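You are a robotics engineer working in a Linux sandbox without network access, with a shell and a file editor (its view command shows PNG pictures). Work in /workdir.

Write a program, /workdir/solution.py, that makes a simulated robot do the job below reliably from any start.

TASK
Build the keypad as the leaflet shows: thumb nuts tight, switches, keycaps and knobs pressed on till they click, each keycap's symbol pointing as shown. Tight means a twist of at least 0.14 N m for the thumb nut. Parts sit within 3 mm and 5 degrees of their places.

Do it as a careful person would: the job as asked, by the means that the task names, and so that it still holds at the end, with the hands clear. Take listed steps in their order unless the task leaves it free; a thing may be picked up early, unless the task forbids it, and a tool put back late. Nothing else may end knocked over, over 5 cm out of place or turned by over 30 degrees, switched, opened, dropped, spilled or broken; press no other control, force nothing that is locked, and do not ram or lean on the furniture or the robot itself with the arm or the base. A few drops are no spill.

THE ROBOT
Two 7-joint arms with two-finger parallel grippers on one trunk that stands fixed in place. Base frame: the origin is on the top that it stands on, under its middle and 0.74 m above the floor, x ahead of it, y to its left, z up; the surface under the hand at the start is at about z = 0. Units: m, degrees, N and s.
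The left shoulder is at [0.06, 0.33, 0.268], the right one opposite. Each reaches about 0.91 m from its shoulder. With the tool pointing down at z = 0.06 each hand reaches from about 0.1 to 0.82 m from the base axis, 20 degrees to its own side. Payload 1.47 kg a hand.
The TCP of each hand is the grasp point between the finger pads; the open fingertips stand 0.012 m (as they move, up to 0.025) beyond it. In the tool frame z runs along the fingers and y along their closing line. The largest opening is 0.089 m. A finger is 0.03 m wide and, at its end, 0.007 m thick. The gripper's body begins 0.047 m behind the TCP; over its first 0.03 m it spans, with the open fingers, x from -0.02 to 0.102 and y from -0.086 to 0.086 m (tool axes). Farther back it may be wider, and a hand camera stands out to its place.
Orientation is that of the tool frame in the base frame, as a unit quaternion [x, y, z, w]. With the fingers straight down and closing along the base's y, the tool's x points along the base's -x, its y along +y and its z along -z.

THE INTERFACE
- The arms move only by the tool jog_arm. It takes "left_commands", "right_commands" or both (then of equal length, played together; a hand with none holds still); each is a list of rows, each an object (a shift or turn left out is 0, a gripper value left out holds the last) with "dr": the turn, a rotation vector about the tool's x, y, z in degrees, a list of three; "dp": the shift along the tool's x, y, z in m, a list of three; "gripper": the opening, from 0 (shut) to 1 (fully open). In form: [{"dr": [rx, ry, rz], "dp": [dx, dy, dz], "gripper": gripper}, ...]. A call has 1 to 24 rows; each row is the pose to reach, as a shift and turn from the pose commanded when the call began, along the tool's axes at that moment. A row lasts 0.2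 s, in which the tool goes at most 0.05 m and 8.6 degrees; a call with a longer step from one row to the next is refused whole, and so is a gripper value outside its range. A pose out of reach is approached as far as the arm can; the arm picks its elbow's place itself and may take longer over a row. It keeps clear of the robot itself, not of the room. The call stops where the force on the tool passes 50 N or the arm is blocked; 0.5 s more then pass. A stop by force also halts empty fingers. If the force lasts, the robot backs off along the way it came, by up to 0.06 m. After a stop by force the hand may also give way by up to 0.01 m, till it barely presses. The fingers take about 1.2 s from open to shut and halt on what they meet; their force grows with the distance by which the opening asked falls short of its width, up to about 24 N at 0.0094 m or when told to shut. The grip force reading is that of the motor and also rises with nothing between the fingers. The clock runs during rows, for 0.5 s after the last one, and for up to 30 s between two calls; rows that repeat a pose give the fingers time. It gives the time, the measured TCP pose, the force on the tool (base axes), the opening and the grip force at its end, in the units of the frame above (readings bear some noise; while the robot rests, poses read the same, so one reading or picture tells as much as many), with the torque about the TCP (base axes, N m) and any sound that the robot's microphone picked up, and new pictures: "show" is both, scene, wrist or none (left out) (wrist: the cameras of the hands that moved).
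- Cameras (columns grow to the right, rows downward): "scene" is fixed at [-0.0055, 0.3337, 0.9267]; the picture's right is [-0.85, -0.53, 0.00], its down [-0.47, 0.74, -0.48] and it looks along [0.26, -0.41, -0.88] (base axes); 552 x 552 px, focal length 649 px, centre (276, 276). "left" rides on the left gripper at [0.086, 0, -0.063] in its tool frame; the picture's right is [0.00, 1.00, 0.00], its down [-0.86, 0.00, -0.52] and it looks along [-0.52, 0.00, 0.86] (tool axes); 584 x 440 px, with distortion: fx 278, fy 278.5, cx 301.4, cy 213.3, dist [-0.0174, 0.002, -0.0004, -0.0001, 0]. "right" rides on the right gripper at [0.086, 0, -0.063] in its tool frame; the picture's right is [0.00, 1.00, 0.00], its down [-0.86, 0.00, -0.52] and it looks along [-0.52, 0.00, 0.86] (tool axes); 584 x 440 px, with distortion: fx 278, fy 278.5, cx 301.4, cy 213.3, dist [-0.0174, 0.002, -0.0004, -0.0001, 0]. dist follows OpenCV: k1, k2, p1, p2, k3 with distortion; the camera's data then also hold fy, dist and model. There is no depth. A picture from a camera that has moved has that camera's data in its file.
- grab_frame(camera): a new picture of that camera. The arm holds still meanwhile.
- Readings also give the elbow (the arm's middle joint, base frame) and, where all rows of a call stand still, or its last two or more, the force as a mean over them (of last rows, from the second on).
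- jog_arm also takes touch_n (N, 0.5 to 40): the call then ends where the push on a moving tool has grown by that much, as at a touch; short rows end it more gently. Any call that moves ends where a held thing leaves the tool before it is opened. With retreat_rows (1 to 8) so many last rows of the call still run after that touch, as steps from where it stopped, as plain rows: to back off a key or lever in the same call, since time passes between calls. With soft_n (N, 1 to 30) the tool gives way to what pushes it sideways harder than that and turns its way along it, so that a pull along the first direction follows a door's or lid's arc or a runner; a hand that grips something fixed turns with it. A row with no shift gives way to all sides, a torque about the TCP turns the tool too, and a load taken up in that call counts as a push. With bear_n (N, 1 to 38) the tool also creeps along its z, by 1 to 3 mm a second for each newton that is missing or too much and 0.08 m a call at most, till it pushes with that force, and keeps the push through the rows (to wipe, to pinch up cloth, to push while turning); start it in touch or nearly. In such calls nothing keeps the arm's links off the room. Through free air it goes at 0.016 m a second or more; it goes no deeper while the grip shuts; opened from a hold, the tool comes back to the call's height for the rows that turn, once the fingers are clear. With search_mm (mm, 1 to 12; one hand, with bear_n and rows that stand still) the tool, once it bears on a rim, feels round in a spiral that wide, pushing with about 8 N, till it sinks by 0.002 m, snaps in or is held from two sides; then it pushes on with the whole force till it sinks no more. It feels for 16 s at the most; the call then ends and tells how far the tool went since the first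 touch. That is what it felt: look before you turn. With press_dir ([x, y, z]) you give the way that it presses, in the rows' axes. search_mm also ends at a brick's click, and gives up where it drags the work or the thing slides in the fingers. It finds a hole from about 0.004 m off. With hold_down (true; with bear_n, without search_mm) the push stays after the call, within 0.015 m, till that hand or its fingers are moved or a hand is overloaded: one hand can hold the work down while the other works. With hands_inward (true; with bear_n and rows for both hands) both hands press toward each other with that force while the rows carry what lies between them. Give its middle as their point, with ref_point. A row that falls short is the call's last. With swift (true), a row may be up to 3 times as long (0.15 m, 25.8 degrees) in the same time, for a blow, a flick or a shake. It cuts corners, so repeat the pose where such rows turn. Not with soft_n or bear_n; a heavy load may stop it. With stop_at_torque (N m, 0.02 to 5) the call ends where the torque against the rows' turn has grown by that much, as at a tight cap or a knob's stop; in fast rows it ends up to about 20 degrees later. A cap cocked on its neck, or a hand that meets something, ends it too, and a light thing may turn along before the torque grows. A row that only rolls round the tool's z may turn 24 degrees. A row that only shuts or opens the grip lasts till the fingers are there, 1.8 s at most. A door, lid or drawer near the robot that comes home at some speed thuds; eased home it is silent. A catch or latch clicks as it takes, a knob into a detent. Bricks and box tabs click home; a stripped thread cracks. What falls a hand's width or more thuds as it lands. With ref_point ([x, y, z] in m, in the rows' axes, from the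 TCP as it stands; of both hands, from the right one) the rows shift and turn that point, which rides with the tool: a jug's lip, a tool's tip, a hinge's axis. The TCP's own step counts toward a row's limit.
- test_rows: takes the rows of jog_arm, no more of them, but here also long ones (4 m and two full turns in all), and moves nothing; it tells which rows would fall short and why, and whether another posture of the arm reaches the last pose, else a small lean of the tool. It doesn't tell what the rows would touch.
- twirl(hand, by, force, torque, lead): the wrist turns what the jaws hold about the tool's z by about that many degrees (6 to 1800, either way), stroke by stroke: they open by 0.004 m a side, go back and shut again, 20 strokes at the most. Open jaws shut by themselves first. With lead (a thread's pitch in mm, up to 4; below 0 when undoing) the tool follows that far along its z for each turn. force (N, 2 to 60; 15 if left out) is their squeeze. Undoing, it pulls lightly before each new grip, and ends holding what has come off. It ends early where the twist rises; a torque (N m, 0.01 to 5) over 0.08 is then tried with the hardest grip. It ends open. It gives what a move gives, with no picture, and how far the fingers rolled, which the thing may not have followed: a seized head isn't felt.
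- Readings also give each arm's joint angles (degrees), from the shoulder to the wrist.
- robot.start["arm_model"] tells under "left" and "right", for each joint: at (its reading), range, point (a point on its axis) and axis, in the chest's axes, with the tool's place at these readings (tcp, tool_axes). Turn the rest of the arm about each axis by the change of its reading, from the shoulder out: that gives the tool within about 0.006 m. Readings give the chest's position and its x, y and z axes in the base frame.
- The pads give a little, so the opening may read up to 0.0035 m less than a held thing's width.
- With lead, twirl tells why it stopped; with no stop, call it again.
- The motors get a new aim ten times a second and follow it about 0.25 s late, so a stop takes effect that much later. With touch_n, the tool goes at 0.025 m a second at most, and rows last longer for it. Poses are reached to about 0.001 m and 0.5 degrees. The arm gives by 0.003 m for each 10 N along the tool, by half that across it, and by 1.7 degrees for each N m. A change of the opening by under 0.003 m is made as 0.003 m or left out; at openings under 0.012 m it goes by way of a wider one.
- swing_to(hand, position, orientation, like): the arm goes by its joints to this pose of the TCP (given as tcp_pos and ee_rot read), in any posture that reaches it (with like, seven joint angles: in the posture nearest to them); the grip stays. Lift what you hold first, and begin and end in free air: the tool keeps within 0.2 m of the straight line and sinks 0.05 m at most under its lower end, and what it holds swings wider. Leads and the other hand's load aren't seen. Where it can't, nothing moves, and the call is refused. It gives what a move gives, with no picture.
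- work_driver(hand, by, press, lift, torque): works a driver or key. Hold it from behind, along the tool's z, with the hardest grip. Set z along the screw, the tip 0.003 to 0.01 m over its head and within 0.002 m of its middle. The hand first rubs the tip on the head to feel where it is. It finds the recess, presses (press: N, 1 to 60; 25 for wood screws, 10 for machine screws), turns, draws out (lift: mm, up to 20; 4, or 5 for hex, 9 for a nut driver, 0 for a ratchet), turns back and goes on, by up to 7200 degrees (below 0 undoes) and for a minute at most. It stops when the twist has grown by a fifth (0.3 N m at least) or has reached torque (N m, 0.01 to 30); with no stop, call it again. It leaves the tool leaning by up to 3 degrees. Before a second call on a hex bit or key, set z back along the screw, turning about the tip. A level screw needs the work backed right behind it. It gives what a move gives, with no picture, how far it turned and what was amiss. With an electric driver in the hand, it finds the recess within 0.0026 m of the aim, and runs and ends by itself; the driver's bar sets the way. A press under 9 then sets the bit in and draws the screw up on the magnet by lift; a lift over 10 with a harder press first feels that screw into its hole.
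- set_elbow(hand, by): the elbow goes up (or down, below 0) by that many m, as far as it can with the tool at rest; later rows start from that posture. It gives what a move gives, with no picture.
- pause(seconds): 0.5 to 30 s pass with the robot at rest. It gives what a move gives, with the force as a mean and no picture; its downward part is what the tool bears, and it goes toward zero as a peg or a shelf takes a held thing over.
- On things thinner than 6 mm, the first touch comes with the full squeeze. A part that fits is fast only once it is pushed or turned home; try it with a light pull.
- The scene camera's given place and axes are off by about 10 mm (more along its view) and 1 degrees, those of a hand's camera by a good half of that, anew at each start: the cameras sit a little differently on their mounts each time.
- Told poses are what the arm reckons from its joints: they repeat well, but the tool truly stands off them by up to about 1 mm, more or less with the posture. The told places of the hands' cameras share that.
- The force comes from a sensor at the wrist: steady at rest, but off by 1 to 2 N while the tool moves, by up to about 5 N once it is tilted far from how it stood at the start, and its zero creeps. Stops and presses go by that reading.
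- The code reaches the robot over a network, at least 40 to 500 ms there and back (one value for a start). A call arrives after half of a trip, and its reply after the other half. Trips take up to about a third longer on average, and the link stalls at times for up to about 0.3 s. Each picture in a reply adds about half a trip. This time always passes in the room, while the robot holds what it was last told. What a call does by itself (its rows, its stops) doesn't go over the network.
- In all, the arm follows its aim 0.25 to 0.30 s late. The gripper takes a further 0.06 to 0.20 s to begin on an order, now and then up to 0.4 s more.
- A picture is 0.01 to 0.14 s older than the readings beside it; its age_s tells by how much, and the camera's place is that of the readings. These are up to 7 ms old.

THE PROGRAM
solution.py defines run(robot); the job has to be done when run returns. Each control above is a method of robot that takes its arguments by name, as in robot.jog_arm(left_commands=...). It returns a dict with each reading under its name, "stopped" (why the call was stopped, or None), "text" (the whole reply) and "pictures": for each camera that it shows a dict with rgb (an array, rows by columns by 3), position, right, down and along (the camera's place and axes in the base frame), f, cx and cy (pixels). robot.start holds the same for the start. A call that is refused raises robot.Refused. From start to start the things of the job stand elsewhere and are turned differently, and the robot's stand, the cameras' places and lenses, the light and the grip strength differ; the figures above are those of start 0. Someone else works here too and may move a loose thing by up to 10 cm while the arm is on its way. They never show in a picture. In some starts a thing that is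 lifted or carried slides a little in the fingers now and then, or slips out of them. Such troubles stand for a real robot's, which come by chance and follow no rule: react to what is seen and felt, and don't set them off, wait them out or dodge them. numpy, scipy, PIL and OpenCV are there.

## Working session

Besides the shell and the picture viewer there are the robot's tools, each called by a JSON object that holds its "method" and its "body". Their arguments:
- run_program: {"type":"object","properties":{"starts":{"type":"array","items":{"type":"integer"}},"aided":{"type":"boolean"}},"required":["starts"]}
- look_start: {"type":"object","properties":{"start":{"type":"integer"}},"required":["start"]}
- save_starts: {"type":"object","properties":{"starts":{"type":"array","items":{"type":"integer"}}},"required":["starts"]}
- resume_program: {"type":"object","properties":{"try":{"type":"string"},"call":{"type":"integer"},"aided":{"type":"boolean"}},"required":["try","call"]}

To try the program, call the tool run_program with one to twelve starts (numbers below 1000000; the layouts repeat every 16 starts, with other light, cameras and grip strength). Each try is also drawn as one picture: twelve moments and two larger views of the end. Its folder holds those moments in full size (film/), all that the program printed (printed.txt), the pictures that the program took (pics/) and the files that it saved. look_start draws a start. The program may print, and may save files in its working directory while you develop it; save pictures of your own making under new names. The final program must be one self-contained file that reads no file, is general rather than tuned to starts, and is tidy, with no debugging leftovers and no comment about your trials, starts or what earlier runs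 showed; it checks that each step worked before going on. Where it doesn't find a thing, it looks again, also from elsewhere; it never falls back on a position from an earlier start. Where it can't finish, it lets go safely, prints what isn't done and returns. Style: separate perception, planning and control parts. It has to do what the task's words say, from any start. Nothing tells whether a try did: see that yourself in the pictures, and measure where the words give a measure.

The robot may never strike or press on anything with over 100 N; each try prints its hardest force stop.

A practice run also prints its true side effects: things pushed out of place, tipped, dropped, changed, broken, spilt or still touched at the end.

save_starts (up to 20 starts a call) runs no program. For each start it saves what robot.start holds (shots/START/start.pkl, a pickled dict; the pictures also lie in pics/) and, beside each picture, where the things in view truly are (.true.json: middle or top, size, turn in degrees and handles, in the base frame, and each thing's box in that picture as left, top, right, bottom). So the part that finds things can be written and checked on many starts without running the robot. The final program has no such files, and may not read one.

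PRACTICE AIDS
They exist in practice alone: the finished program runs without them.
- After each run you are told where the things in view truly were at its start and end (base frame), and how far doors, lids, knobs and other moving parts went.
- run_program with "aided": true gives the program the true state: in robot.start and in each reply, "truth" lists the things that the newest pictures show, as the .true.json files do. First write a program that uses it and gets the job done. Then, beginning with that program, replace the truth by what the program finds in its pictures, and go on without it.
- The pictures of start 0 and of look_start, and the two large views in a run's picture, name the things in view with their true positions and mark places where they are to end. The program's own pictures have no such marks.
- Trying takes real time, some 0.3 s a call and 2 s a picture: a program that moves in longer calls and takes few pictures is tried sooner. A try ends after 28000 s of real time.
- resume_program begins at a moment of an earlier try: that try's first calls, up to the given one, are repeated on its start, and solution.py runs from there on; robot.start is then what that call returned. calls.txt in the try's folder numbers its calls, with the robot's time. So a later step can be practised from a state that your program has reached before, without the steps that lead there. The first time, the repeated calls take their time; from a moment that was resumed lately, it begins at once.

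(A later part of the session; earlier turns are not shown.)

```bash
cd /workdir; cat src/d_detection.py
```

```text
# ==========================================================================
# Perception: finding the parts on the table
# ==========================================================================

CELL = 0.0015
MAP_X, MAP_Y = np.arange(-0.12, 0.62, CELL), np.arange(-0.55, 0.55, CELL)
MAP_POINTS = np.stack(np.meshgrid(MAP_X, MAP_Y), -1)
MAP_SIZE = MAP_POINTS.shape[:2]
TALLEST_CLUTTER = 0.25


def to_cells(points):
    return (points[..., :2] - MAP_POINTS[0, 0]) / CELL


def to_tints(rgb):
    logs = np.log(np.float32(rgb) + 3)
    return np.stack([logs[..., 0] - logs[..., 1], logs[..., 2] - logs[..., 1], logs.mean(-1)], -1)


def likeness(tints, name):
    """From 0 to 1, how much the tints are like the colour of that name."""
    tint = np.float32(TINTS[name])
    vivid = np.hypot(*tint[:2])
    spread = np.float32([0.08 + 0.12 * vivid, 0.08 + 0.14 * vivid, min(0.17 + vivid, 0.5)])
    offset = tints - tint
    if vivid < 0.1:
        offset[..., 2] *= np.where(offset[..., 2] * tint[2] > 0, 0.3, 1)
    return np.exp(-0.5 * np.sum((offset / spread) ** 2, -1))


def find_grey(views):
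    """The mat's tint in one camera: the commonest nearly neutral colour ahead of the robot."""
    points = np.array(list(itertools.product(np.arange(0.1, 0.42, 0.008),
                                             np.arange(-0.3, 0.3, 0.008), [0])))
    tints = np.vstack([to_tints(sample(view.rgb, view.project(points[view.sees(points)])))
                       for view in views])
    grey = np.zeros(3)
    for radius in (0.25, 0.18, 0.12, 0.08, 0.08):
        grey = np.median(tints[np.linalg.norm(tints[:, :2] - grey[:2], axis=1) < radius], 0)
    return grey


def tint_picture(view):
    """A picture's tints against the mat, with its exposure levelled by the bare table."""
    if view.tints is None:
        smooth = cv2.GaussianBlur(np.float32(view.rgb), (0, 0), 0.8)
        tints = to_tints(smooth) - np.float32(view.lens.grey)
        few = tints[::6, ::6][view.clear_pixels()[::6, ::6] > 0]
        table = np.maximum(*(likeness(few * (1, 1, 0.25), name) for name in ("mat", "wood"))) > 0.5
        tints[..., 2] -= np.median(few[table, 2]) if table.sum() > 300 else 0
        view.tints = tints
    return view.tints


def fuse(views, z, blockers, measure):
    """Lays the views on the map at a height, and gives the mean of a measure over them.

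    The measure takes a view and the pixel of each cell, and returns a stack of maps.
    """
    points = np.dstack([MAP_POINTS[::4, ::4], np.full(MAP_POINTS[::4, ::4].shape[:2], z)])
    coarse = np.float32(to_cells(MAP_POINTS) / 4)
    total, mean = np.zeros(MAP_SIZE, np.float32), 0
    for view in views:
        steepness = (view.eye[2] - z) / np.linalg.norm(points - view.eye, axis=-1)
        layers = np.dstack([view.project(points), np.where(steepness > 0.5, steepness ** 3, 0)])
        layers = cv2.remap(np.float32(layers), coarse, None, cv2.INTER_LINEAR, None,
                           cv2.BORDER_REPLICATE)
        pixels = np.ascontiguousarray(layers[..., :2])
        weight = layers[..., 2] * cv2.remap(view.clear_pixels(blockers), pixels, None,
                                            cv2.INTER_NEAREST)
        mean, total = mean + weight[..., None] * measure(view, pixels), total + weight
    return mean / (total[..., None] + 0.05)


def colour_measure(*names):
    def measure(view, pixels):
        tints = tint_picture(view)[::2, ::2]
        return np.dstack([cv2.remap(likeness(tints, name), pixels / 2, None, cv2.INTER_LINEAR)
                          for name in names])
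    return measure


def edge_measure(view, pixels):
    flat = cv2.remap(view.lifted, pixels, None, cv2.INTER_LINEAR)
    return direction_field(*gradients(flat, 0.5), 2 * View.EDGE_FLOOR)


def kernel_offsets(reach):
    count = int(reach / CELL) + 1
    return np.stack(np.mgrid[-count:count + 1, -count:count + 1][::-1], -1) * CELL


def correlate(image, kernel):
    return cv2.filter2D(np.ascontiguousarray(image), -1, kernel, borderType=cv2.BORDER_CONSTANT)


def patch_score(colour_map, size, yaw):
    """How well the colour fills a rectangle at each cell, and stays out of its border."""
    offsets = kernel_offsets(np.hypot(*size[:2]) / 2 + 0.012) @ turn("z", yaw)[:2, :2]
    outside = np.max(np.abs(offsets) - np.array(size[:2]) / 2, -1)
    inner, border = outside < -1.5 * MM, (outside > 3 * MM) & (outside < 9 * MM)
    return correlate(colour_map, inner / inner.sum() - 1.2 * border / border.sum())


def rim_score(edge_map, radius, yaw):
    """How well edges run round each cell in a circle (yaw None) or a square."""
    offsets = kernel_offsets(1.5 * radius + 0.003)
    angle, distance = np.arctan2(offsets[..., 1], offsets[..., 0]), np.linalg.norm(offsets, axis=-1)
    normal = angle if yaw is None else angle - wrap(angle - np.radians(yaw), np.pi / 2)
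    near = np.exp(-0.5 * ((distance * np.cos(angle - normal) - radius) / MM) ** 2)
    halves = []
    for start in np.radians(range(0, 360, 90)) + np.radians(yaw or 0):
        half = near * (np.cos(angle - start) > 0)
        halves.append(correlate(edge_map[..., 0], half * np.cos(2 * normal) / half.sum())
                      + correlate(edge_map[..., 1], half * np.sin(2 * normal) / half.sum()))
    return np.min(halves, 0)


def peaks(scores, spacing, count, least):
    """The highest, well parted cells of a stack of maps, as (score, x, y, index of the map)."""
    best, found = np.max(scores, 0), []
    while len(found) < count and best.max() > least:
        row, column = np.unravel_index(best.argmax(), best.shape)
        index = np.argmax([score[row, column] for score in scores])
        found.append((best[row, column], MAP_X[column], MAP_Y[row], index))
        cv2.circle(best, (int(column), int(row)), int(spacing / CELL), 0, -1)
    return found


def best_views(views, shape, pose, count):
    """The views that show the most of a shape, and the largest."""
    corners = transform(pose, shape.corners[::3])
    merits = [view.sees(corners).mean() ** 2 / np.linalg.norm(view.eye - pose[:3, 3]) ** 2
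              for view in views]
    return [views[i] for i in np.argsort(merits)[::-1][:count] if merits[i] > 0.15 * max(merits)]


def silhouette(view, name):
    """A view that shows nothing but where one colour lies."""
    mask = 255 * np.minimum(3 * likeness(tint_picture(view), name), 1)
    return View(dict(view.picture, rgb=mask[..., None].repeat(3, 2)), view.lens, view.tool,
                view.opening)


def stripe_side(pose, views):
    """The case's pose, turned so that the orange stripe is on its front."""
    def redness(side):
        points = transform(side, np.array(list(itertools.product(
            np.arange(-60, 61, 8), [-31], np.arange(3, 18, 1.0)))) * MM)
        values = []
        for view in views:
            if transform(invert(side), view.eye)[1] < -0.06 and view.sees(points).mean() > 0.5:
                tints = sample(tint_picture(view), view.project(points)).reshape(-1, 15, 3)
                values.append(np.median(tints[..., 0], 0).max() - TINTS["case"][0])
        return max(values, default=0.3)
    return max((pose, pose @ turn("z", 180)), key=redness)


def find_large(kind, views, blockers=(), believable=lambda pose: True, floor=0.0, handled=False):
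    """The best match for a large part that lies, flat or not, near a height: (support, pose).

    A weight that has been handled may also have fallen onto its edge.
    """
    shape, fits, yaws = SHAPES[kind], [(0.0, None)], np.arange(0, 180, 5)
    slab = Shape(4)
    slab.body(rectangle(*shape.size[:2] / 2 / MM), 0, 2, foot=0, sides=0)
    colour_map = fuse(views, floor + 0.014, () if floor else blockers, colour_measure(kind))[..., 0]
    scores = [patch_score(colour_map, shape.size, yaw) for yaw in yaws]
    for _, x, y, index in peaks(scores, max(0.4 * shape.size[0], 0.05), 7, 0.1):
        flat = flat_pose(x, y, floor, yaws[index])
        near = best_views(views, shape, flat, 6)
        nearby = [search(shape, flat @ turn("z", yaw), near, grid(12, 2), 1.5, blockers)
                  for yaw in range(-9, 10, 3)]
        guesses = [(pose, play(z=0.3), 0.08) for pose in (flat, max(nearby, key=by_score)[1])]
        if kind != "case":
            raised = refine(slab, flat @ shift(z=0.012), [silhouette(view, kind) for view in near],
                            play(z=20, tilt=20), (14, 12, 10, 8, 6, 4, 3), blockers)
            raised = raised @ shift(z=0.002 - shape.solids[0].high[0, 2])
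            guesses += [(flat_pose(*raised[:3, 3], yaw_of(raised)), play(z=5), 0.05),
                        (raised, play(z=5, tilt=5), 0)]
        if kind == "weight" and handled:
            on_edge = flat @ shift(z=shape.size[1] / 2) @ turn("x", 90) @ invert(shape.middle)
            nearby = [search(shape, on_edge @ turn("y", yaw), near, grid(12, 2), 1.5, blockers)
                      for yaw in range(-12, 13, 3)]
            guesses.append((max(nearby, key=by_score)[1], play(z=1, tilt=1), 0.1))
        for (pose, freedom, bonus), flip in itertools.product(guesses, (0, 180)):
            pose = refine(shape, pose @ turn("z", flip), near, freedom, (6, 5, 4, 3, 2, 1.5, 1.5),
                          blockers)
            lowest = transform(pose, shape.corners)[:, 2].min()
            if lowest > -4 * MM and believable(pose @ shape.middle):
                fits.append((support(shape, pose, near, blockers) * (1 + bonus), pose))
        if max(fit[0] for fit in fits) > 0.65:
            break
    return max(fits, key=by_score)


def find_leaning(kind, case, views, blockers):
    """The best match for a wide part that leans on the front or back of a case: (support, pose)."""
    shape, guesses = SHAPES[kind], []
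    slides = np.array(list(itertools.product(range(-90, 91, 4), (-2, 2, 6), [0]))) * MM
    for side in (0, 180):
        rim = case @ turn("z", side) @ shift(0, -SHAPES["case"].size[1] / 2, CASE_TOP * MM)
        near = best_views([view for view in views if transform(invert(rim), view.eye)[1] < 0.05]
                          or views, shape, rim, 4)
        for yaw, tilt, flip in itertools.product(range(-6, 7, 2), range(21, 70, 7), (0, 180)):
            downhill = CASE_TOP * MM / np.sin(np.radians(tilt)) - shape.size[1] / 2
            slope = rim @ turn("z", yaw) @ turn("x", tilt) @ shift(y=-downhill)
            guesses.append(search(shape, slope @ turn("z", flip), near, slides @ slope[:3, :3].T,
                                  1.5, blockers) + (near,))
    fits = []
    for _, guess, near in sorted(guesses, key=by_score, reverse=True)[:8]:
        pose = refine(shape, guess, near, play(z=5, tilt=5), (6, 5, 4, 3, 2, 1.5, 1.5), blockers)
        fits.append((support(shape, pose, near, blockers), pose))
    return max(fits, key=by_score)


def settle(pose):
    """A level part's pose, and its play in height: hardly any if it lies on the table."""
    return (shift(z=-pose[2, 3]) @ pose, 0.05) if abs(pose[2, 3]) < 2.5 * MM else (pose, 1.0)


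def read_symbol(kind, pose, views, blockers=()):
    """The four ways that a keycap may face as (how well its symbol matches, pose), best first."""
    steps, moves = np.arange(-5.5, 5.6, 0.5), grid(1.5, 0.5)
    face = np.array(list(itertools.product(steps, steps)))
    depths = [cv2.pointPolygonTest(np.float32(SYMBOLS[kind]), point, True) for point in face]
    ink = np.tanh(np.multiply(depths, -2 if kind in DARK_SYMBOLS else 2))
    inks = np.array([np.rot90(ink.reshape(len(steps), -1), turns).ravel() for turns in range(4)])
    points, matches = transform(pose, lift_ring(face, CAP_HEIGHT)), np.zeros((4, len(moves)))
    for view in views:
        seen = view.sees(points, blockers)
        if seen.mean() > 0.6:
            light = sample(view.lifted, view.project(points[seen] + moves[:, None])).mean(-1)
            matches += np.corrcoef(inks[:, seen], light + 1e-3 * ink[seen])[:4, 4:] / len(views)
    return sorted(((match.max(), shift(*moves[match.argmax()]) @ pose @ turn("z", 90 * turns))
                   for turns, match in enumerate(matches)), key=by_score, reverse=True)


def fit_upright(kind, guess, views, reach, blockers=()):
    """Fits a small part that stands upright within reach (mm) of a guess: (support, pose)."""
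    shape = SHAPES["cap" if kind in CAP_COLOURS else kind]
    guess, rise = settle(guess)
    freedom = play(5, rise, 0, 0 if kind in ROUND else 20)
    guesses = [search(shape, guess @ turn("z", yaw), views, grid(reach, 1), 1.0, blockers)
               for yaw in ([0] if kind in ROUND else range(-45, 45, 15))]
    pose = refine(shape, max(guesses, key=by_score)[1], views, freedom, (2, 1.5, 1.5), blockers)
    if kind in CAP_COLOURS:
        pose = refine(SHAPES[kind], read_symbol(kind, pose, views, blockers)[0][1], views, freedom,
                      (2, 1.5, 1.5), blockers)
    return support(SHAPES[kind], pose, views, blockers), pose


def rim_scores(edge_map):
    """For each kind of small part, its rim's score maps and the yaws that they stand for."""
    yaws = range(0, 90, 15)
    caps = [rim_score(edge_map, 0.008, yaw) for yaw in yaws], yaws
    return {"nut": ([rim_score(edge_map, 0.0106, None)], [0]),
            "knob": ([rim_score(edge_map, 0.0097, None)], [0]),
            "switch": ([rim_score(edge_map, 0.007, yaw) for yaw in yaws], yaws),
            **{colour: caps for colour in CAP_COLOURS}}


def find_small(views, blockers):
    """The small parts that stand upright on the table, as (kind, pose)."""
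    colours = fuse(views, 0.010, blockers, colour_measure(*SMALL))
    rims = rim_scores(fuse(views, 0.0115, blockers, edge_measure))
    fits = []
    for layer, kind in enumerate(SMALL):
        colour = np.sqrt(cv2.GaussianBlur(colours[..., layer], (0, 0), 2.5))
        scores, yaws = rims[kind]
        for score, x, y, index in peaks([rim * colour for rim in scores], 0.012,
                                        2 + 2 * COUNTS[kind], 0.06):
            guess = flat_pose(x, y, 0, yaws[index])
            near = best_views(views, SHAPES[kind], guess, 4)
            quality, pose = fit_upright(kind, guess, near, 2, blockers)
            if quality > 0.42:
                fits.append((quality ** 2 * np.sqrt(score), kind, pose))
    found = []
    for _, kind, pose in sorted(fits, key=by_score, reverse=True):
        room = sum(other == kind for other, _ in found) < COUNTS[kind]
        if room and all(gap(pose, other) > 0.013 for _, other in found):
            found.append((kind, pose))
    return found


def fit_tumbled(kind, middle, views, reach, blockers=()):
    """Fits a small part that lies any way up with its middle near a point: (support, pose).

    Under a low point lies the table, so that each way of resting has its own height.
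    """
    shape = SHAPES["cap" if kind in CAP_COLOURS else kind]
    on_table, guesses = middle[2] < 0.015, []
    for tilt in RESTING_TILTS.get(kind, RESTING_TILTS["cap"]):
        level, rest = tilt in (0, 180), turn("x", tilt) @ invert(shape.middle)
        z = -transform(rest, shape.corners)[:, 2].min() if on_table else middle[2]
        moves = grid(reach, reach / 4, 0) if on_table else grid(reach, reach / 3, reach)
        ways = [search(shape, flat_pose(*middle[:2], z, yaw) @ rest, views, moves, 1.5, blockers)
                for yaw in range(0, 360 if not level else 1 if kind in ROUND else 90, 15)]
        guesses += sorted(ways, key=by_score, reverse=True)[:4]
    fits = []
    for _, guess in guesses:
        for freedom in (play(5, 0.1, 0.5, 15), play(5, 3, 10, 15)):
            pose = refine(shape, guess, views, freedom, (4, 3, 2, 1.5, 1.5), blockers)
            fits.append((support(shape, pose, views, blockers) - 0.2 * freedom[3], pose))
    return max(fits, key=by_score)


def find_fallen(kind, views, blockers, levels):
    """Fits (support, pose) of a small part in any way of lying, at the likeliest places.

    The levels pair heights with masks of where to search there.
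    """
    places = []
    for z, mask in levels:
        colour = fuse(views, z, blockers if z < 0.015 else (), colour_measure(kind))[..., 0]
        score = patch_score(colour, (0.015, 0.015), 0) * mask
        places += [np.array([x, y, z]) for _, x, y, _ in peaks([score], 0.015, 4, 0.08)]
    return [fit_tumbled(kind, place, best_views(views, SHAPES[kind], shift(*place), 4), 6, blockers)
            for place in places]


def table_measure(view, pixels):
    """Where a view shows the mat or bare wood, and where the mat alone."""
    tints, wood = tint_picture(view), np.float32(TINTS["wood"][:2])
    woodiness = np.clip(tints[..., :2] @ wood / (wood @ wood), 0, 1.15)
    table = ((np.linalg.norm(tints[..., :2] - woodiness[..., None] * wood, axis=-1) < 0.12)
             & (tints[..., 2] > -0.6) & (tints[..., 2] < 0.25 + 0.5 * woodiness))
    printed = cv2.morphologyEx(tints[..., 2], cv2.MORPH_BLACKHAT, np.ones((9, 9))) > 0.18
    table &= (cv2.dilate(np.uint8(printed), np.ones((13, 13))) == 0) | (woodiness > 0.6)
    return cv2.remap(np.float32(np.dstack([table, table & (woodiness < 0.25)])), pixels, None,
                     cv2.INTER_LINEAR)


def disc(diameter):
    return cv2.getStructuringElement(cv2.MORPH_ELLIPSE, (int(diameter / CELL) | 1,) * 2)


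def covered_cells(body, pose):
    """A mask of the cells under a solid or a shape."""
    hull = cv2.convexHull(np.int32(np.round(to_cells(transform(pose, body.corners)))))
    return cv2.fillConvexPoly(np.zeros(MAP_SIZE, np.uint8), hull, 1) > 0


def find_clutter(views, blockers):
    """A map of how high unknown things may stand: no steeper than a heap on what they cover.

    The map's border stands for all that lies beyond it, unseen.
    """
    shares = fuse(views, 0, blockers, table_measure)
    mat = cv2.morphologyEx(np.uint8(shares[..., 1] > 0.5), cv2.MORPH_OPEN, disc(0.012))
    on_mat = cv2.morphologyEx(mat, cv2.MORPH_CLOSE, disc(0.04)) > 0
    covered = np.zeros(MAP_SIZE, np.uint8)
    for solid, pose in blockers:
        covered |= covered_cells(solid, pose)
    bare = np.where(on_mat, shares[..., 1], shares[..., 0]) > 0.55
    bare = cv2.morphologyEx(bare | cv2.dilate(covered, disc(0.025)), cv2.MORPH_CLOSE, disc(0.008))
    bare = cv2.morphologyEx(bare, cv2.MORPH_OPEN, disc(0.02))
    _, labels, sizes, _ = cv2.connectedComponentsWithStats(bare)
    clutter = np.uint8(labels != 1 + sizes[1:, cv2.CC_STAT_AREA].argmax())
    depth = cv2.distanceTransform(clutter, cv2.DIST_L2, 5) * CELL
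    heights = clutter * np.minimum(0.008 + 1.8 * depth, TALLEST_CLUTTER)
    return np.pad(heights[1:-1, 1:-1], 1, constant_values=TALLEST_CLUTTER)
```

```bash
cd /workdir; cat src/d_room.py
```

```text
# ==========================================================================
# Perception: what lies where
# ==========================================================================

@dataclass(eq=False)
class Part:
    """A doubtful part has been handled or has turned up in a new place, and may have toppled."""
    kind: str
    pose: np.ndarray
    doubtful: bool = False

    @property
    def name(self):
        return NAMES[self.kind]

    @property
    def shape(self):
        return SHAPES[self.kind]

    @property
    def corners(self):
        return transform(self.pose, self.shape.corners)

    @property
    def middle(self):
        return self.pose @ self.shape.middle

    @property
    def toppled(self):
        return self.pose[2, 2] < np.cos(np.radians(45 if self.kind in LARGE else 20))

    @property
    def blockers(self):
        return [(solid, self.pose) for solid in self.shape.solids]

    def look_closer(self, views, blockers):
        """Fits the part afresh in one close view or two; tells whether the last one shows it."""
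        if self.kind in LARGE:
            level = tilt_of(self.pose) < 0.01
            pose, rise = settle(self.pose) if level else (self.pose, 3)
            poses = [refine(self.shape, pose, views, play(5, rise, 3 * (not level), 5),
                            (10, 8, 6, 4, 3, 2, 1.5, 1.5), blockers)] * len(views)
        elif len(views) == 1 and tilt_of(self.pose) < 3 and not self.toppled:
            poses = [fit_upright(self.kind, self.pose, views, 8, blockers)[1]]
        else:
            freedom = play(3, 0.05, 0, 8 * (self.kind not in ROUND or self.toppled))
            guesses = [search(self.shape, self.pose, [view], grid(2, 0.5), 1.0, blockers)[1]
                       for view in views]
            poses = [refine(self.shape, guess, [view], freedom, (2, 1.5, 1.5), blockers)
                     for guess, view in zip(guesses, views)]
        marks = [support(self.shape, pose, [view], blockers) for pose, view in zip(poses, views)]
        seen = marks[-1] > (0.33 if self.kind in LARGE else max(0.36, 0.6 * marks[0]))
        if seen:
            self.pose = make_pose(poses[0][:3, :3], np.mean([pose[:3, 3] for pose in poses], 0))
        return seen

    def look_round(self, views, blockers):
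        """Finds how a small part lies, from views on several sides; tells whether they show it."""
        quality, self.pose = fit_tumbled(self.kind, self.middle[:3, 3], views, 8, blockers)
        if tilt_of(self.pose) < 3 and not self.toppled:
            level = flat_pose(*self.pose[:3, 3], yaw_of(self.pose))
            quality, self.pose = fit_upright(self.kind, level, views, 1, blockers)
        self.doubtful = False
        colour = colour_share(self, views, blockers)
        return colour > 0.4 and quality + 0.2 * colour > 0.52


def colour_share(part, views, blockers=()):
    """How much of a part's body shows its colour in the views, leaving glare out."""
    spread = np.linspace(-0.35, 0.35, 6)
    top = part.shape.solids[0].high[0, 2] if part.kind in LARGE else part.shape.size[2]
    points = transform(part.pose, np.array(list(itertools.product(spread, spread, (0.3, 0.7))))
                       * (*part.shape.size[:2], top))
    values = []
    for view in views:
        pixels = view.project(points[view.sees(points, blockers)])
        pixels = pixels[sample(view.rgb, pixels).max(-1, initial=0) < 245]
        values += list(likeness(sample(tint_picture(view), pixels), part.kind) > 0.1)
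    return np.mean(values) if values else 1.0


def see_in_hand(part, held, view, resting):
    """Fits a held part near a pose in the tool's frame: (support, pose in that frame).

    Once lifted it may have slid toward the fingertips, but that has to fit clearly better.
    """
    if part.kind in WIDE:
        freedom, reaches = play(5, 3, 5, 5), (8, 6, 4, 3, 2, 1.5, 1.5)
    else:
        freedom = play(2, 0, 0, 0) if resting else play(0.03, 2, 1, 0)  # The jaws keep it square.
        reaches = (4, 3, 2, 1.5, 1.5)
    fits = []
    for slide in (0,) if resting else (0, 2, 4, 6, 8):
        pose = refine(part.shape, view.tool @ shift(z=slide * MM) @ held, [view], freedom, reaches)
        quality = support(part.shape, pose, [view]) - 0.18 * (slide > 0)
        fits.append((quality, invert(view.tool) @ pose))
    return max(fits, key=by_score)


def calibrate(views):
    """Finds each camera's mount and colour cast from its views of the fingers and large parts."""
    for own in views.values():
        calibrate_on_fingers(own)
        own[0].lens.grey = find_grey(own)
    parts, every = [], sum(views.values(), [])
    for kind in ("board", "plate", "case", "weight"):
        quality, pose = find_large(kind, every, [b for part in parts for b in part.blockers])
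        if quality > 0.5:
            parts.append(Part(kind, pose))
    for own in views.values():
        calibrate_on_parts(own, [(part.shape, part.pose) for part in parts])


class Room:
    """What is known of the table: the keypad so far, the loose parts and the clutter."""

    def __init__(self):
        self.case, self.keypad, self.fitted = None, case_shape(), []
        self.loose, self.on_site = [], None
        self.clutter = np.zeros(MAP_SIZE, np.float32)
        self.failed_grasps, self.mirages, self.handled = [], [], set()

    def next_site(self, kind):
        return next((site for site in SITES if site.kind == kind and site not in self.fitted), None)

    def missing(self, kind):
        """How many parts of a kind are neither fitted nor known to lie anywhere."""
        known = self.fitted + self.loose + [part for part in (self.case, self.on_site) if part]
        return COUNTS[kind] - sum(thing.kind == kind for thing in known)

    def believable(self, kind, pose):
        """False for a place where close looks have twice found no such part."""
        return sum(gap(pose, place) < 0.008 for sought, place in self.mirages if sought == kind) < 2

    def take_in(self, site):
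        self.fitted.append(site)
        self.on_site = None
        self.keypad.add(SHAPES[site.kind], site.seat)

    def take_away(self, part):
        """Notes that a part is lifted; if it was propped up, the prop is still there."""
        self.handled.add(part.kind)
        if part in self.loose:
            self.loose.remove(part)
        prop = transform(part.pose, part.shape.solids[0].low)[:, 2].max()
        if part.kind in LARGE and prop > 5 * MM:
            self.add_clutter(part.shape, part.pose, min(prop, 0.018))

    def add_clutter(self, shape, pose, height):
        """Notes that something of that height stands under a shape, or right beside it."""
        area = np.uint8(covered_cells(shape, pose))
        self.clutter = np.maximum(self.clutter, cv2.dilate(area, disc(0.03)) * np.float32(height))

    def blockers(self, *but):
        keypad = [] if self.case is None or self.case in but else self.keypad.solids
        others = [part for part in self.loose + [self.on_site] if part and part not in but]
        return ([(solid, self.case.pose) for solid in keypad]
                + [blocker for part in others for blocker in part.blockers])

    def blockers_near(self, part):
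        middle, reach = part.middle[:3, 3], np.linalg.norm(part.shape.size) / 2 + 0.04
        return [(solid, pose) for solid, pose in self.blockers(part)
                if solid.depth(transform(invert(pose), middle)) > -reach]

    def lying_on(self, part):
        """The loose parts that cover a part, wholly or partly."""
        def height(body, points):
            if body.kind in SMALL:
                return body.middle[2, 3]
            origin, normal = body.pose[:3, 3], body.pose[:3, 2]
            return origin[2] - (points.mean(0) - origin[:2]) @ normal[:2] / normal[2]

        mine, covers = covered_cells(part.shape, part.pose), []
        for other in self.loose:
            shared = MAP_POINTS[mine & covered_cells(other.shape, other.pose)]
            if other is not part and len(shared) > 25 and (height(other, shared)
                                                           > height(part, shared) + 2 * MM):
                covers.append(other)
        return covers

    def track_keypad(self, views, guess=None, blockers=()):
        """Fits the keypad afresh near where it was; tells whether the views show it."""
        guess = self.case.pose if guess is None else guess
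        pose = refine(self.keypad, guess, views, play(5, 1, 0, 2), (8, 6, 4, 3, 2, 1.5, 1.5),
                      blockers, flat_pose(*guess[:2, 3], 0, yaw_of(guess)))
        seen = support(self.keypad, pose, views, blockers) > 0.36
        if seen:
            self.case.pose = pose
        return seen

    def find_keypad(self, views):
        """Finds the keypad again, wherever it has been moved, by the part that lies on top."""
        if self.track_keypad(best_views(views, self.keypad, self.case.pose, 5)):
            return True
        top = next((site.kind for site in (PLATE_SITE, BOARD_SITE) if site in self.fitted), "case")
        pose = find_large(top, views)[1]
        if pose is None:
            return False
        pose = flat_pose(*pose[:2, 3], 0, yaw_of(pose))
        return self.track_keypad(best_views(views, self.keypad, pose, 5), stripe_side(pose, views))

    def inspect(self, site, views):
        """The part that stands in or on a site, if the views show one."""
        shape, seat, others = SHAPES[site.kind], self.case.pose @ site.seat, []
        if site.kind in LARGE:
            pose = refine(shape, seat, views, play(3, 5, 3, 3), (6, 5, 4, 3, 2, 1.5, 1.5))
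        else:
            others = [blocker for other in self.fitted if other != site
                      for blocker in Part(other.kind, self.case.pose @ other.seat).blockers]
            rises = np.outer(np.arange(-1, site.rim - site.z + 1, 0.5), (0, 0, MM))
            pose = refine(shape, search(shape, seat, views, rises, 1.0, others)[1], views,
                          play(0.5, 2, 0, 3 * (site.kind not in ROUND)), (2, 1.5, 1.5), others)
        part = Part(site.kind, pose)
        coloured = site.kind in ROUND or colour_share(part, views, others) > 0.15
        shaped = support(shape, pose, views, others) > (0.6 if site.kind in WIDE else 0.35)
        return part if coloured and shaped and pose[2, 3] > seat[2, 3] - 2.5 * MM else None

    def weight_askew(self, views):
        """Whether the weight lies across the case; its pocket then looks as if it were filled."""
        quality, pose = find_large("weight", views, self.blockers(), floor=CASE_TOP * MM,
                                   handled=True)
        return quality > 0.55 and pose[2, 3] > 8 * MM and (
            gap(pose, self.case.pose) > 8 * MM
            or abs(wrap(yaw_of(pose) - yaw_of(self.case.pose), 180)) > 10)

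    def add_large(self, kinds, views, floors=(0.0,)):
        for kind in filter(self.missing, kinds):
            believable = functools.partial(self.believable, kind)
            handled = kind in self.handled
            quality, pose = max((find_large(kind, views, self.blockers(), believable, floor,
                                            handled) for floor in floors), key=by_score)
            if quality < 0.65 and handled and self.fitted:
                leaning = find_leaning(kind, self.case.pose, views, self.blockers())
                quality, pose = max((quality, pose), leaning, key=by_score)
            if quality > 0.5 and kind == "case":
                self.case = Part(kind, stripe_side(pose, views))
            elif quality > 0.5:
                self.loose.append(Part(kind, pose))

    def read(self, views, site):
        """Takes stock of the table from views all over it, while work goes on at a site."""
        known, self.loose, self.on_site = self.loose, [], None
        if self.fitted:
            self.find_keypad(views)
        else:
            self.case = None
            self.add_large(("board", "plate", "case"), views)
        if self.case and site and not (site is WEIGHT_SITE and self.weight_askew(views)):
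            near = best_views(views, SHAPES[site.kind], self.case.pose @ site.seat, 4)
            self.on_site = self.inspect(site, near)
        self.add_large(("board", "plate") if self.fitted else ("weight",), views,
                       (0.0, CASE_TOP * MM) if site else (0.0,))
        for kind, pose in find_small(views, self.blockers()):
            if self.missing(kind) and self.believable(kind, pose):
                same = [part for part in known if part.kind == kind and not part.doubtful
                        and not part.toppled and gap(part.pose, pose) < 3 * MM]
                self.loose.append(Part(kind, pose, doubtful=bool(known) and not same))
        self.map_clutter(views)

    def map_clutter(self, views):
        self.clutter = np.float32(find_clutter(views, self.blockers()))

    def suspects(self, kind, views):
        """Where a small part may lie toppled, or on top of the keypad; the likeliest first."""
        parts = self.loose + [Part(site.kind, self.case.pose @ site.seat) for site in self.fitted]
        free = np.ones(MAP_SIZE, bool)
        for part in parts + [self.on_site]:
            if part and part.kind in SMALL:
                free &= np.linalg.norm(MAP_POINTS - part.middle[:2, 3], axis=-1) > 0.011
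        for middle, radius in ROBOT_FEET:
            free &= np.linalg.norm(MAP_POINTS - middle, axis=-1) > radius
        keypad = covered_cells(self.case.shape, self.case.pose)
        levels = [(0.008, free & ~keypad & (self.clutter < 0.05)), (0.035, free & keypad),
                  (0.048, keypad)]
        found = []
        for quality, pose in find_fallen(kind, views, self.blockers(), levels):
            part = Part(kind, pose, doubtful=True)
            quality *= colour_share(part, best_views(views, part.shape, pose, 4))
            if quality > 0.2 and self.believable(kind, part.middle):
                found.append((quality, part))
        return [part for _, part in sorted(found, key=by_score, reverse=True)]

    def has_room_for(self, part):
        """Whether a small part is missing, and nothing else is known to be where it lies."""
        return self.missing(part.kind) > 0 and all(
            solid.depth(transform(invert(pose), part.middle[:3, 3])) < -2 * MM
            for solid, pose in self.blockers())
```

```bash
cd /workdir; cat src/g_job.py
```

```text
# ==========================================================================
# The job
# ==========================================================================

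# Poses of the left hand as x, y, z and heading; those of the right hand mirror them.
SURVEY = ((0.30, 0.33, 0.22, 100), (0.36, 0.25, 0.22, 30), (0.36, 0.03, 0.22, 0),
          (0.24, 0.14, 0.22, 100), (0.22, 0.22, 0.24, 180), (0.13, 0.11, 0.24, 190),
          (0.33, 0.06, 0.22, 200), (0.33, 0.08, 0.22, 265))
PARKING = (0.3, 0.5, 0.3, 120)
ATTEMPTS = 10
GRIP_PUSH, TIP_PUSH = 22, 34
NUT_TORQUE = 0.2


def mirrored(hand, x, y, z, yaw):
    side = 1 if hand == "left" else -1
    return tool_pose((x, side * y, z), side * yaw)


class Job:
    def __init__(self, robot):
        self.arms = {hand: Arm(robot, hand) for hand in HANDS}
        self.room = Room()
        # Besides setbacks and refusals: fits that pictures leave with nothing to work on.
        self.troubles = (Setback, robot.Refused, ValueError, IndexError, cv2.error)
        self.surveys, self.stale = 0, True
        self.busy_hand = None

    # ---- Getting about and taking stock

    def straighten(self, arm):
        """Takes a hand high into the open air, and sets its arm's posture right."""
        place = open_air(arm.hand, arm.aim, 0.22)
        if arm.fly([place], Obstacles(self.room)) is None:
            arm.rise(max(0.22 - arm.aim[2, 3], 0))
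        arm.swing(place)

    def fly(self, arm, ends, obstacles):
        """Takes a hand to the first of the poses that is in reach, if need be in a new posture."""
        end = arm.fly(ends, obstacles)
        if end is None:
            self.straighten(arm)
            end = arm.fly(ends, obstacles)
        if end is None:
            raise Setback("a place is out of the arm's reach")
        return end

    def park(self, arm):
        place = mirrored(arm.hand, *PARKING)
        if gap(arm.aim, place) > 0.01:
            self.fly(arm, [place], Obstacles(self.room))

    def use(self, hand):
        """The arm of that hand, in a good posture and with the other one out of its way."""
        arm, self.busy_hand = self.arms[hand], hand
        self.park(self.arms[HANDS[hand == "left"]])
        if arm.twisted:
            self.straighten(arm)
        return arm

    def survey(self, site=None):
        """Looks the table over with both hands, each time from slightly other places."""
        turns, rise = (0, 12, -12)[self.surveys % 3], (0, 0.02)[self.surveys // 3 % 2]
        obstacles, views = Obstacles(self.room), {hand: [] for hand in HANDS}
        for hand in sorted(HANDS, key=lambda hand: hand != self.busy_hand):
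            arm = self.use(hand)
            for x, y, z, yaw in SURVEY:
                if arm.fly([mirrored(hand, x, y, z + rise, yaw + turns)], obstacles) is not None:
                    if arm.opening < FULL_OPENING - 0.002:
                        arm.grip(FULL_OPENING)
                    views[hand].append(arm.look())
        if not self.surveys:
            calibrate(views)
        self.surveys += 1
        self.room.read(views["left"] + views["right"], site)
        self.find_strays(views["left"] + views["right"])
        self.stale = False

    def find_strays(self, views):
        """Has a closer look at the small parts that may have fallen, and for those missing."""
        room = self.room
        for part in [part for part in room.loose if part.doubtful]:
            room.loose.remove(part)
            self.examine(part)
        if PLATE_SITE in room.fitted:
            for kind in filter(room.missing, SMALL):
                for part in room.suspects(kind, views):
                    if room.has_room_for(part):
                        self.examine(part)
        room.map_clutter(views)

    def examine(self, part):
        """Looks at a small part from three sides; if it is there, it joins the loose ones."""
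        room, views, place = self.room, [], part.middle
        obstacles = Obstacles(room)
        plans = {hand: viewpoints(hand, place, obstacles) for hand in HANDS}
        hand = min(HANDS, key=lambda hand: plans[hand][0] + (hand != self.busy_hand))
        arm, stops = self.use(hand), plans[hand][1]
        for stop in stops[::1 if wrist_angle(hand, arm.aim) < 180 else -1]:
            if arm.fly([stop], obstacles) is not None:
                views.append(arm.look())
        if views and part.look_round(views, room.blockers_near(part)) and room.has_room_for(part):
            room.loose.append(part)
        else:
            room.mirages.append((part.kind, place))

    def persist(self, step, site=None):
        """Runs a step till it works; after each setback, frees the hands and takes stock."""
        for _ in range(ATTEMPTS):
            try:
                if self.stale:
                    self.free_hands()
                    self.survey(site)
                step(site)
                return True
            except self.troubles as trouble:
                print(f"Trying again, as {trouble}.")
                self.stale = True
        return False

    def free_hands(self):
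        for arm in self.arms.values():
            if arm.aim[2, 3] < 0.09:
                arm.back_off(0.04)
            if arm.load:
                self.set_down(self.use(arm.hand))

    # ---- Taking parts and setting them down

    def choose(self, parts, site):
        """The best of the parts and the best grasp for it that an arm can really reach."""
        options = [(grasp, part) for part in parts for grasp in grasps(
            part, site, self.room, Obstacles(self.room, part), self.busy_hand)[:60]]
        obstacles = Obstacles(self.room)
        for grasp, part in sorted(options, key=lambda option: option[0].cost)[:60]:
            arm, above = self.use(grasp.hand), backed_off(grasp.tool)
            if abs(arm.opening - grasp.opening) > 2 * MM:
                arm.grip(grasp.opening)
            margin = shift(*2 * MM * unit(SHOULDERS[arm.hand] - above[:2, 3])) @ grasp.tool
            there, onward = routes(arm.hand, arm.aim, above, arm.outline, obstacles)[0], [above]
            if grasp.purpose == "fit":
                goal = self.goal(site, grasp.spin, invert(grasp.tool) @ part.pose, site.z)
                onward += routes(arm.hand, above, backed_off(goal), arm.outline, obstacles)[0]
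                onward.append(goal)
            elif grasp.purpose == "sweep":
                onward = sweep_path(margin)
            if arm.reaches(there, [margin], onward):
                return part, grasp
        raise Setback(f"no grasp for the {parts[0].name} is in reach")

    def approach(self, arm, part, grasp):
        """Takes the hand close to a part, with two looks at it on the way.

        Gives the grasp's tool pose for the part as it is seen; None if it lies another way round.
        """
        room, views, tool = self.room, [], grasp.tool
        obstacles, blockers = Obstacles(room), room.blockers_near(part)
        self.fly(arm, list(lookouts(grasp, part, obstacles)), obstacles)
        for last_look in (False, True):
            before = part.middle
            views.append(arm.look())
            if not part.look_closer(views, blockers):
                room.mirages.append((part.kind, before))
                raise Setback(f"the {part.name} isn't where it was")
            if np.linalg.norm(rotation_vector(invert(before) @ part.middle)) > 25:
                return None
            tool = carried_along(tool, before, part.middle)
            if not last_look:
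                arm.move(backed_off(tool))
                if arm.creep([backed_off(tool, 0.02)], 5):
                    raise Setback(f"something is in the way of the hand at the {part.name}")
        return tool

    def close_in(self, arm, part, tool):
        sidle = [backed_off(tool, 0.017), backed_off(tool, 0)]
        if arm.creep([*(sidle if part.kind in SMALL else [tool @ shift(z=-0.017)]), tool], 4):
            if separation(arm.pose, tool) > 3 * MM:
                raise Setback(f"something is in the way of the fingers at the {part.name}")
            arm.rise(0.7 * MM)

    def pick_up(self, arm, part, grasp):
        arm.grip(0)
        if not 0.6 * grasp.width < arm.opening < grasp.width + 3 * MM:
            arm.release(0.012)
            raise Setback(f"the fingers didn't close on the {part.name}")
        held = invert(grasp.tool) @ part.pose
        held[:3, 3] += (invert(arm.pose) @ grasp.tool)[:3, 3] * (1, 0, 1)
        quality, seen = see_in_hand(part, held, arm.look(), resting=True)
        if quality < 0.3 and grasp.purpose == "fit":
            arm.release(0.012)
            raise Setback(f"the {part.name} doesn't sit right in the fingers")
        arm.load = Load(part, arm.opening, seen if part.kind in WIDE else held, seen)
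        self.room.take_away(part)

    def sweep(self, arm, part):
        """Pushes a part along the table with the edge of the fingers, and finds it again."""
        start = arm.pose @ shift(SWEEP_GAP)
        arm.creep(sweep_path(arm.aim)[-1:], 8)
        part.pose = shift(*(arm.pose - start)[:2, 3]) @ part.pose
        self.room.take_away(part)
        arm.rise()
        self.examine(part)

    def take(self, part, grasp):
        """Goes for a part; tells False if the hand is still empty and the part lies otherwise."""
        arm, part.doubtful = self.arms[grasp.hand], True
        self.room.failed_grasps.append(grasp.tool)
        tool = self.approach(arm, part, grasp)
        if tool is not None:
            self.close_in(arm, part, tool)
            if grasp.purpose == "sweep":
                self.sweep(arm, part)
            else:
                self.pick_up(arm, part, replace(grasp, tool=tool))
                (arm.rise if part.kind in LARGE else arm.back_off)()
        self.room.failed_grasps.pop()
        return arm.load is not None

    def set_down(self, arm, flip=False):
        load, room = arm.load, self.room
        for _ in range(4):
            places = resting_places(load, arm.hand, arm.aim, room, flip)[:8]
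            above = self.fly(arm, [shift(z=0.03) @ place for place in places],
                             Obstacles(room, load.part))
            arm.creep([shift(z=-0.034) @ above], 2)
            short = arm.pose[2, 3] - above[2, 3] + 0.03
            if short < 6 * MM:
                break
            room.add_clutter(load.part.shape, arm.pose @ load.held, short)
            arm.rise(0.03)
        else:
            raise Setback(f"there is no room to set the {load.part.name} down")
        pose = arm.pose @ load.held
        if flip or not load.part.toppled:
            middle = pose @ load.part.shape.middle
            pose = flat_pose(*middle[:2, 3], 0, yaw_of(pose))
        load.part.pose = pose
        arm.release(0.007 if load.part.kind == "plate" else 0.012)
        arm.rise()
        if flip and load.part.kind in SMALL:
            self.examine(load.part)
        elif load.part is not room.case:
            room.loose.append(load.part)

    def move_aside(self, part):
        for cover in self.room.lying_on(part):
            self.move_aside(cover)
        part, grasp = self.choose([part], None)
        if self.take(part, grasp):
            self.set_down(self.arms[grasp.hand], grasp.purpose == "flip")

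    def fetch(self, site):
        """Gets a part for a site into a hand, in a grip that can fit it: (arm, spin)."""
        room = self.room
        for _ in range(6):
            self.clear_keypad()
            parts = [part for part in room.loose if part.kind == site.kind]
            if not parts:
                raised = [part for part in room.loose if part.kind in ("board", "plate")
                          and part.corners[:, 2].max() > part.shape.size[2] + 4 * MM]
                if raised and (self.surveys > 1 or site.kind in LARGE):
                    self.move_aside(min(raised, key=lambda part: part.kind == "plate"))
                room.mirages = [mirage for mirage in room.mirages if mirage[0] != site.kind]
                raise Setback(f"no {site.name} is in sight")
            free = [part for part in parts if not room.lying_on(part)]
            if not free:
                self.move_aside(room.lying_on(parts[0])[0])
                self.survey(site)
                continue
            part, grasp = self.choose(free, site)
            neighbour = in_the_way(part, room) if grasp.cost > CRAMPED else None
            if neighbour:
                self.move_aside(neighbour)
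            elif self.take(part, grasp):
                if grasp.purpose == "fit":
                    return self.arms[grasp.hand], grasp.spin
                self.set_down(self.arms[grasp.hand], grasp.purpose == "flip")
        raise Setback(f"the {site.name} can't be held in a way to fit it")

    # ---- Working at the keypad

    def goal(self, site, spin, held, z):
        """The tool pose that holds a part over its site, with its foot at a height in mm."""
        return (self.room.case.pose @ shift(site.x * MM, site.y * MM, z * MM) @ turn("z", spin)
                @ invert(held))

    def height(self, arm):
        """How many millimetres the foot of an arm's load is above that of the case."""
        return ((arm.pose @ arm.load.held)[2, 3] - self.room.case.pose[2, 3]) / MM

    def sight(self, arm):
        """Checks how the load sits in the fingers; gives the view, for what lies behind it."""
        load, view = arm.load, arm.look()
        quality, seen = see_in_hand(load.part, load.seen, view, resting=False)
        slide = invert(load.seen) @ seen
        length, angle = np.linalg.norm(slide[:3, 3]), np.linalg.norm(rotation_vector(slide))
        if quality >= 0.3 and (load.part.kind in WIDE or length > 0.7 * MM or angle > 2.5):
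            load.held, load.seen = load.held @ slide, seen
        if quality < 0.3 or abs(arm.opening - load.width) > 1.2 * MM:
            raise Setback(f"the {load.part.name} has shifted in the fingers")
        view.hide_behind(load.part.shape, arm.pose @ load.held)
        return view

    def hover(self, arm, site, spin):
        """Brings the load over its site, with a fresh look at both on the way.

        A wide load hides the keypad, so the camera looks past it from either side.
        """
        def goal(z, aside=0.0):
            sideways = shift(*aside * self.room.case.pose[:3, 1])
            return sideways @ self.goal(site, spin, arm.load.held, z)

        obstacles = Obstacles(self.room)
        if site.kind in WIDE:
            sides = sorted((goal(site.rim + 15, aside) for aside in (0.045, -0.045)),
                           key=lambda side: gap(side, arm.aim))
            safe = [side for side in sides if obstacles.risk(transform(side, arm.outline)) < 3]
            first = self.fly(arm, safe + [goal(site.rim + 15)], obstacles)
            views = [self.sight(arm)]
            if len(safe) == 2 and first is safe[0] and arm.reaches(straight_path(first, safe[1])):
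                arm.move(safe[1])
                views.append(self.sight(arm))
            arm.move(goal(site.rim + 15))
        else:
            self.fly(arm, [goal(52)], obstacles)
            arm.move(goal(site.rim + 8))
            views = [self.sight(arm)]
        if not self.room.track_keypad(views):
            raise Setback("the keypad isn't where it was")

    def lower(self, arm, site, spin):
        """Lets the load down till it bears in its site; on a rim, it feels round for the way in."""
        heights = {}
        for spot in feeling(site.kind, heights):
            x, y, yaw = arm.trim + spot
            offset = flat_pose(x * MM, y * MM, 0, yaw)
            above, below = (self.goal(site, spin, arm.load.held, z) @ offset
                            for z in (site.rim + 2.5, site.z - 2))
            arm.creep([above, below], 3)
            if arm.load.clicked:
                return
            if self.height(arm) > site.rim + 2.5:
                raise Setback(f"something lies in the way of the {site.name}")
            may_slide = site.kind in WIDE + ("nut",) or self.height(arm) < site.rim - 1
            if may_slide and self.height(arm) > site.entered:
                arm.creep([below], 9 if site in CLICK_SITES else 7)
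            heights[spot] = self.height(arm)
            if arm.load.clicked or heights[spot] <= site.entered:
                arm.trim += 0.7 * np.array(spot) * (site.kind in SMALL)
                return
            arm.rise((site.rim + 3 - heights[spot]) * MM)
        arm.trim[:] = 0
        raise Setback(f"the {site.name} doesn't find its way in")

    def tuck_in(self, arm, site, spin):
        """Sets one end of the load into a pocket that has no bevel to guide it, lets go, and
        nudges it from either side so that the other end drops in too."""
        load = arm.load
        arm.creep([self.goal(site, spin, load.held @ invert(pose), site.rim)
                   for pose in tucked_in(load.part.shape.size)], 7)
        if self.height(arm) > site.rim + 3:
            raise Setback(f"something lies in the way of the {site.name}")
        arm.release(0.007)
        tips = (invert(load.held) @ shift(z=tip_reach(arm.opening)))[2, 3] / MM
        skimming = self.goal(site, spin, load.held, site.rim + 1.5 - tips)
        arm.creep([skimming @ shift(y=side * MM) for side in (0, 5.5, -5.5, 0)], 4)

    def bring(self, site):
        """Fetches a part and lets it down into its site; gives the arm."""
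        arm, spin = self.fetch(site)
        self.hover(arm, site, spin)
        (self.tuck_in if site is WEIGHT_SITE else self.lower)(arm, site, spin)
        return arm

    def over(self, site, z):
        """Takes an empty hand over a site, with its fingertips at z (mm); gives its arm."""
        def cost(option):
            hand, tool = option
            return (fitting_cost(hand, tool, 0.022, self.room, obstacles)
                    + (hand != self.busy_hand)
                    + abs(wrist_angle(hand, tool) - wrist_angle(hand, self.arms[hand].aim)) / 300)

        obstacles = Obstacles(self.room)
        options = [(hand, self.room.case.pose @ tool_pose(
            (site.x * MM, site.y * MM, z * MM + tip_reach(0.02)), yaw))
            for hand in HANDS for yaw in range(0, 360, 90)]
        for hand, tool in sorted(options, key=cost):
            arm = self.use(hand)
            if arm.fly([tool], obstacles) is not None:
                return arm
        raise Setback(f"the place of the {site.name} is out of reach")

    def check(self, arm, site):
        """Looks at a site from where the hand is: the part there, with its offset from the seat."""
        view, room = arm.look(), self.room
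        cover = [] if site in room.fitted else Part(site.kind, room.case.pose @ site.seat).blockers
        if site.kind in SMALL and not room.track_keypad([view], blockers=cover):
            raise Setback("the keypad isn't where it was")
        part = room.inspect(site, [view])
        if part is None:
            raise Setback(f"the {site.name} isn't in its place")
        if site not in room.fitted:
            room.on_site = part
        return invert(room.case.pose @ site.seat) @ part.pose

    def feel_top(self, arm, lowest):
        """Shuts the empty fingers and lets them down; gives the height (mm) at which they touch."""
        def tips():
            return (arm.pose[2, 3] - tip_reach(0) - self.room.case.pose[2, 3]) / MM

        arm.grip(0)
        arm.creep([shift(z=(lowest - tips()) * MM) @ arm.aim], 3)
        return tips()

    def lies_flat(self, arm, site):
        """Whether a large part is home; the weight looks too much like its pocket, and is felt."""
        if site is not WEIGHT_SITE:
            offset = self.check(arm, site)
            return np.linalg.norm(offset[:3, 3]) < 2.5 * MM and tilt_of(offset) < 2
        arm = self.over(site, 38)
        top = self.feel_top(arm, CASE_TOP - 5)
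        arm.rise()
        return abs(top - CASE_TOP) < 2.4

    def clear_keypad(self):
        if self.room.case is None:
            raise Setback("the case isn't in sight")
        for part in self.room.lying_on(self.room.case):
            self.move_aside(part)

    # ---- The steps of the leaflet

    def place_case(self, _):
        self.clear_keypad()
        if not workable(self.room.case.pose, self.room):
            self.move_aside(self.room.case)
            self.survey()

    def lay_in(self, site):
        room = self.room
        if room.on_site is None:
            arm = self.bring(site)
            arm.release(0.012)
            arm.rise()
        else:
            arm = self.over(site, 80)
        if not self.lies_flat(arm, site):
            self.survey(site)
            if room.on_site:
                part, room.on_site = room.on_site, None
                room.loose.append(part)
                self.move_aside(part)
            raise Setback(f"the {site.name} didn't lie flat in its place")
        room.take_in(site)

    def screw(self, site, leave=0.0):
        """Turns a nut down till so many millimetres are left; with none, till it is tight."""
        tight = False
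        for _ in range(8):
            arm = self.over(site, 55)
            arm.grip(0.032)
            rest = self.check(arm, site)[2, 3] / MM
            if rest < leave + 0.6 if leave else tight and rest < 1.5:
                return
            tips = (site.z + rest + SMALL_HOLDS["nut"][0]) * MM + tip_reach(0.022)
            tool = self.room.case.pose @ tool_pose(
                (site.x * MM, site.y * MM, tips), heading(invert(self.room.case.pose) @ arm.pose))
            arm.move(shift(z=0.016) @ tool)
            if arm.creep([shift(z=0.013) @ tool, tool], 4):
                raise Setback("something is in the way of the fingers at the thumb nut")
            turns = (rest - leave if leave else rest + 1.5) / NUT_PITCH
            tight = arm.twirl(np.clip(360 * turns, 180, 1000), NUT_TORQUE)
            arm.rise(0.025)
        raise Setback("a thumb nut doesn't run down")

    def start_nut(self, site):
        """The first nut stays well short of the plate, which it would lever off the other stud."""
        if self.room.on_site is None:
            arm = self.bring(site)
            arm.twirl(1000, NUT_TORQUE)
            arm.rise(0.025)
        self.screw(site, 2.0 if site == NUT_SITES[0] else 1.0)
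        self.room.take_in(site)

    def tighten_nuts(self, _):
        for site in NUT_SITES + NUT_SITES[:1]:
            self.screw(site)

    def click_on(self, site):
        """Presses a part home in the grip; if it doesn't click, then with the fingertips."""
        clicked = False
        if self.room.on_site is None:
            arm = self.bring(site)
            clicked = arm.load.clicked or arm.press(GRIP_PUSH)
            arm.release(0.007)
            arm.rise(0.03)
            self.check(arm, site)
        if not clicked:
            arm = self.over(site, 60)
            self.feel_top(arm, site.z)
            clicked = arm.reports("snap") or arm.press(TIP_PUSH)
            arm.rise(0.02)
            arm.grip(0.03)
            if self.check(arm, site)[2, 3] > 0.6 * MM and not clicked:
                raise Setback(f"the {site.name} didn't click")
        self.room.take_in(site)

    def steps(self):
        yield "the case", self.place_case, None
        for site in (WEIGHT_SITE, BOARD_SITE, PLATE_SITE):
            yield f"the {site.name}", self.lay_in, site
        yield "a look at what the large parts hid", self.survey, None
        for site in NUT_SITES:
            yield "a thumb nut", self.start_nut, site
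        yield "tightening the thumb nuts", self.tighten_nuts, None
        for site in CLICK_SITES:
            yield f"a {site.name}", self.click_on, site

    def build(self):
        """Goes through the steps; gives the names of those that aren't done."""
        steps = list(self.steps())
        while steps and self.persist(*steps[0][1:]):
            steps.pop(0)
        return [name for name, _, _ in steps]

    def withdraw(self):
        """Lets go of all, if need be right where the hand is, and takes the hands away."""
        with contextlib.suppress(*self.troubles):
            self.free_hands()
        for arm in self.arms.values():
            with contextlib.suppress(*self.troubles):
                if arm.load:
                    arm.creep([shift(z=-arm.aim[2, 3]) @ arm.aim], 2)
                    arm.release(0.012)
                    arm.rise()
                self.park(arm)


def run(robot):
    job = Job(robot)
    undone = job.build()
    job.withdraw()
    print("Not done: " + ", ".join(undone) if undone else "The keypad is built.")
```

```bash
cd /workdir; cat runs/061_start2011/printed.txt; awk '{print $1,$2,$4}' runs/061_start2011/calls.txt | awk '{ if ($3=="grab_frame") g++; print }' | sed -n 1,5p; wc -l runs/061_start2011/calls.txt; ls runs/061_start2011
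```

```text
Trying again, as no weight is in sight.
Trying again, as no switch is in sight.
Trying again, as no switch is in sight.
Trying again, as no switch is in sight.
Trying again, as no switch is in sight.
Trying again, as no switch is in sight.
Trying again, as no switch is in sight.
The keypad is built.
1 0.3 test_rows
2 5.9 jog_arm
3 8.1 jog_arm
4 8.3 test_rows
5 11.7 jog_arm
1379 runs/061_start2011/calls.txt
calls.txt
film
film.png
pics
printed.txt
solution.py
```

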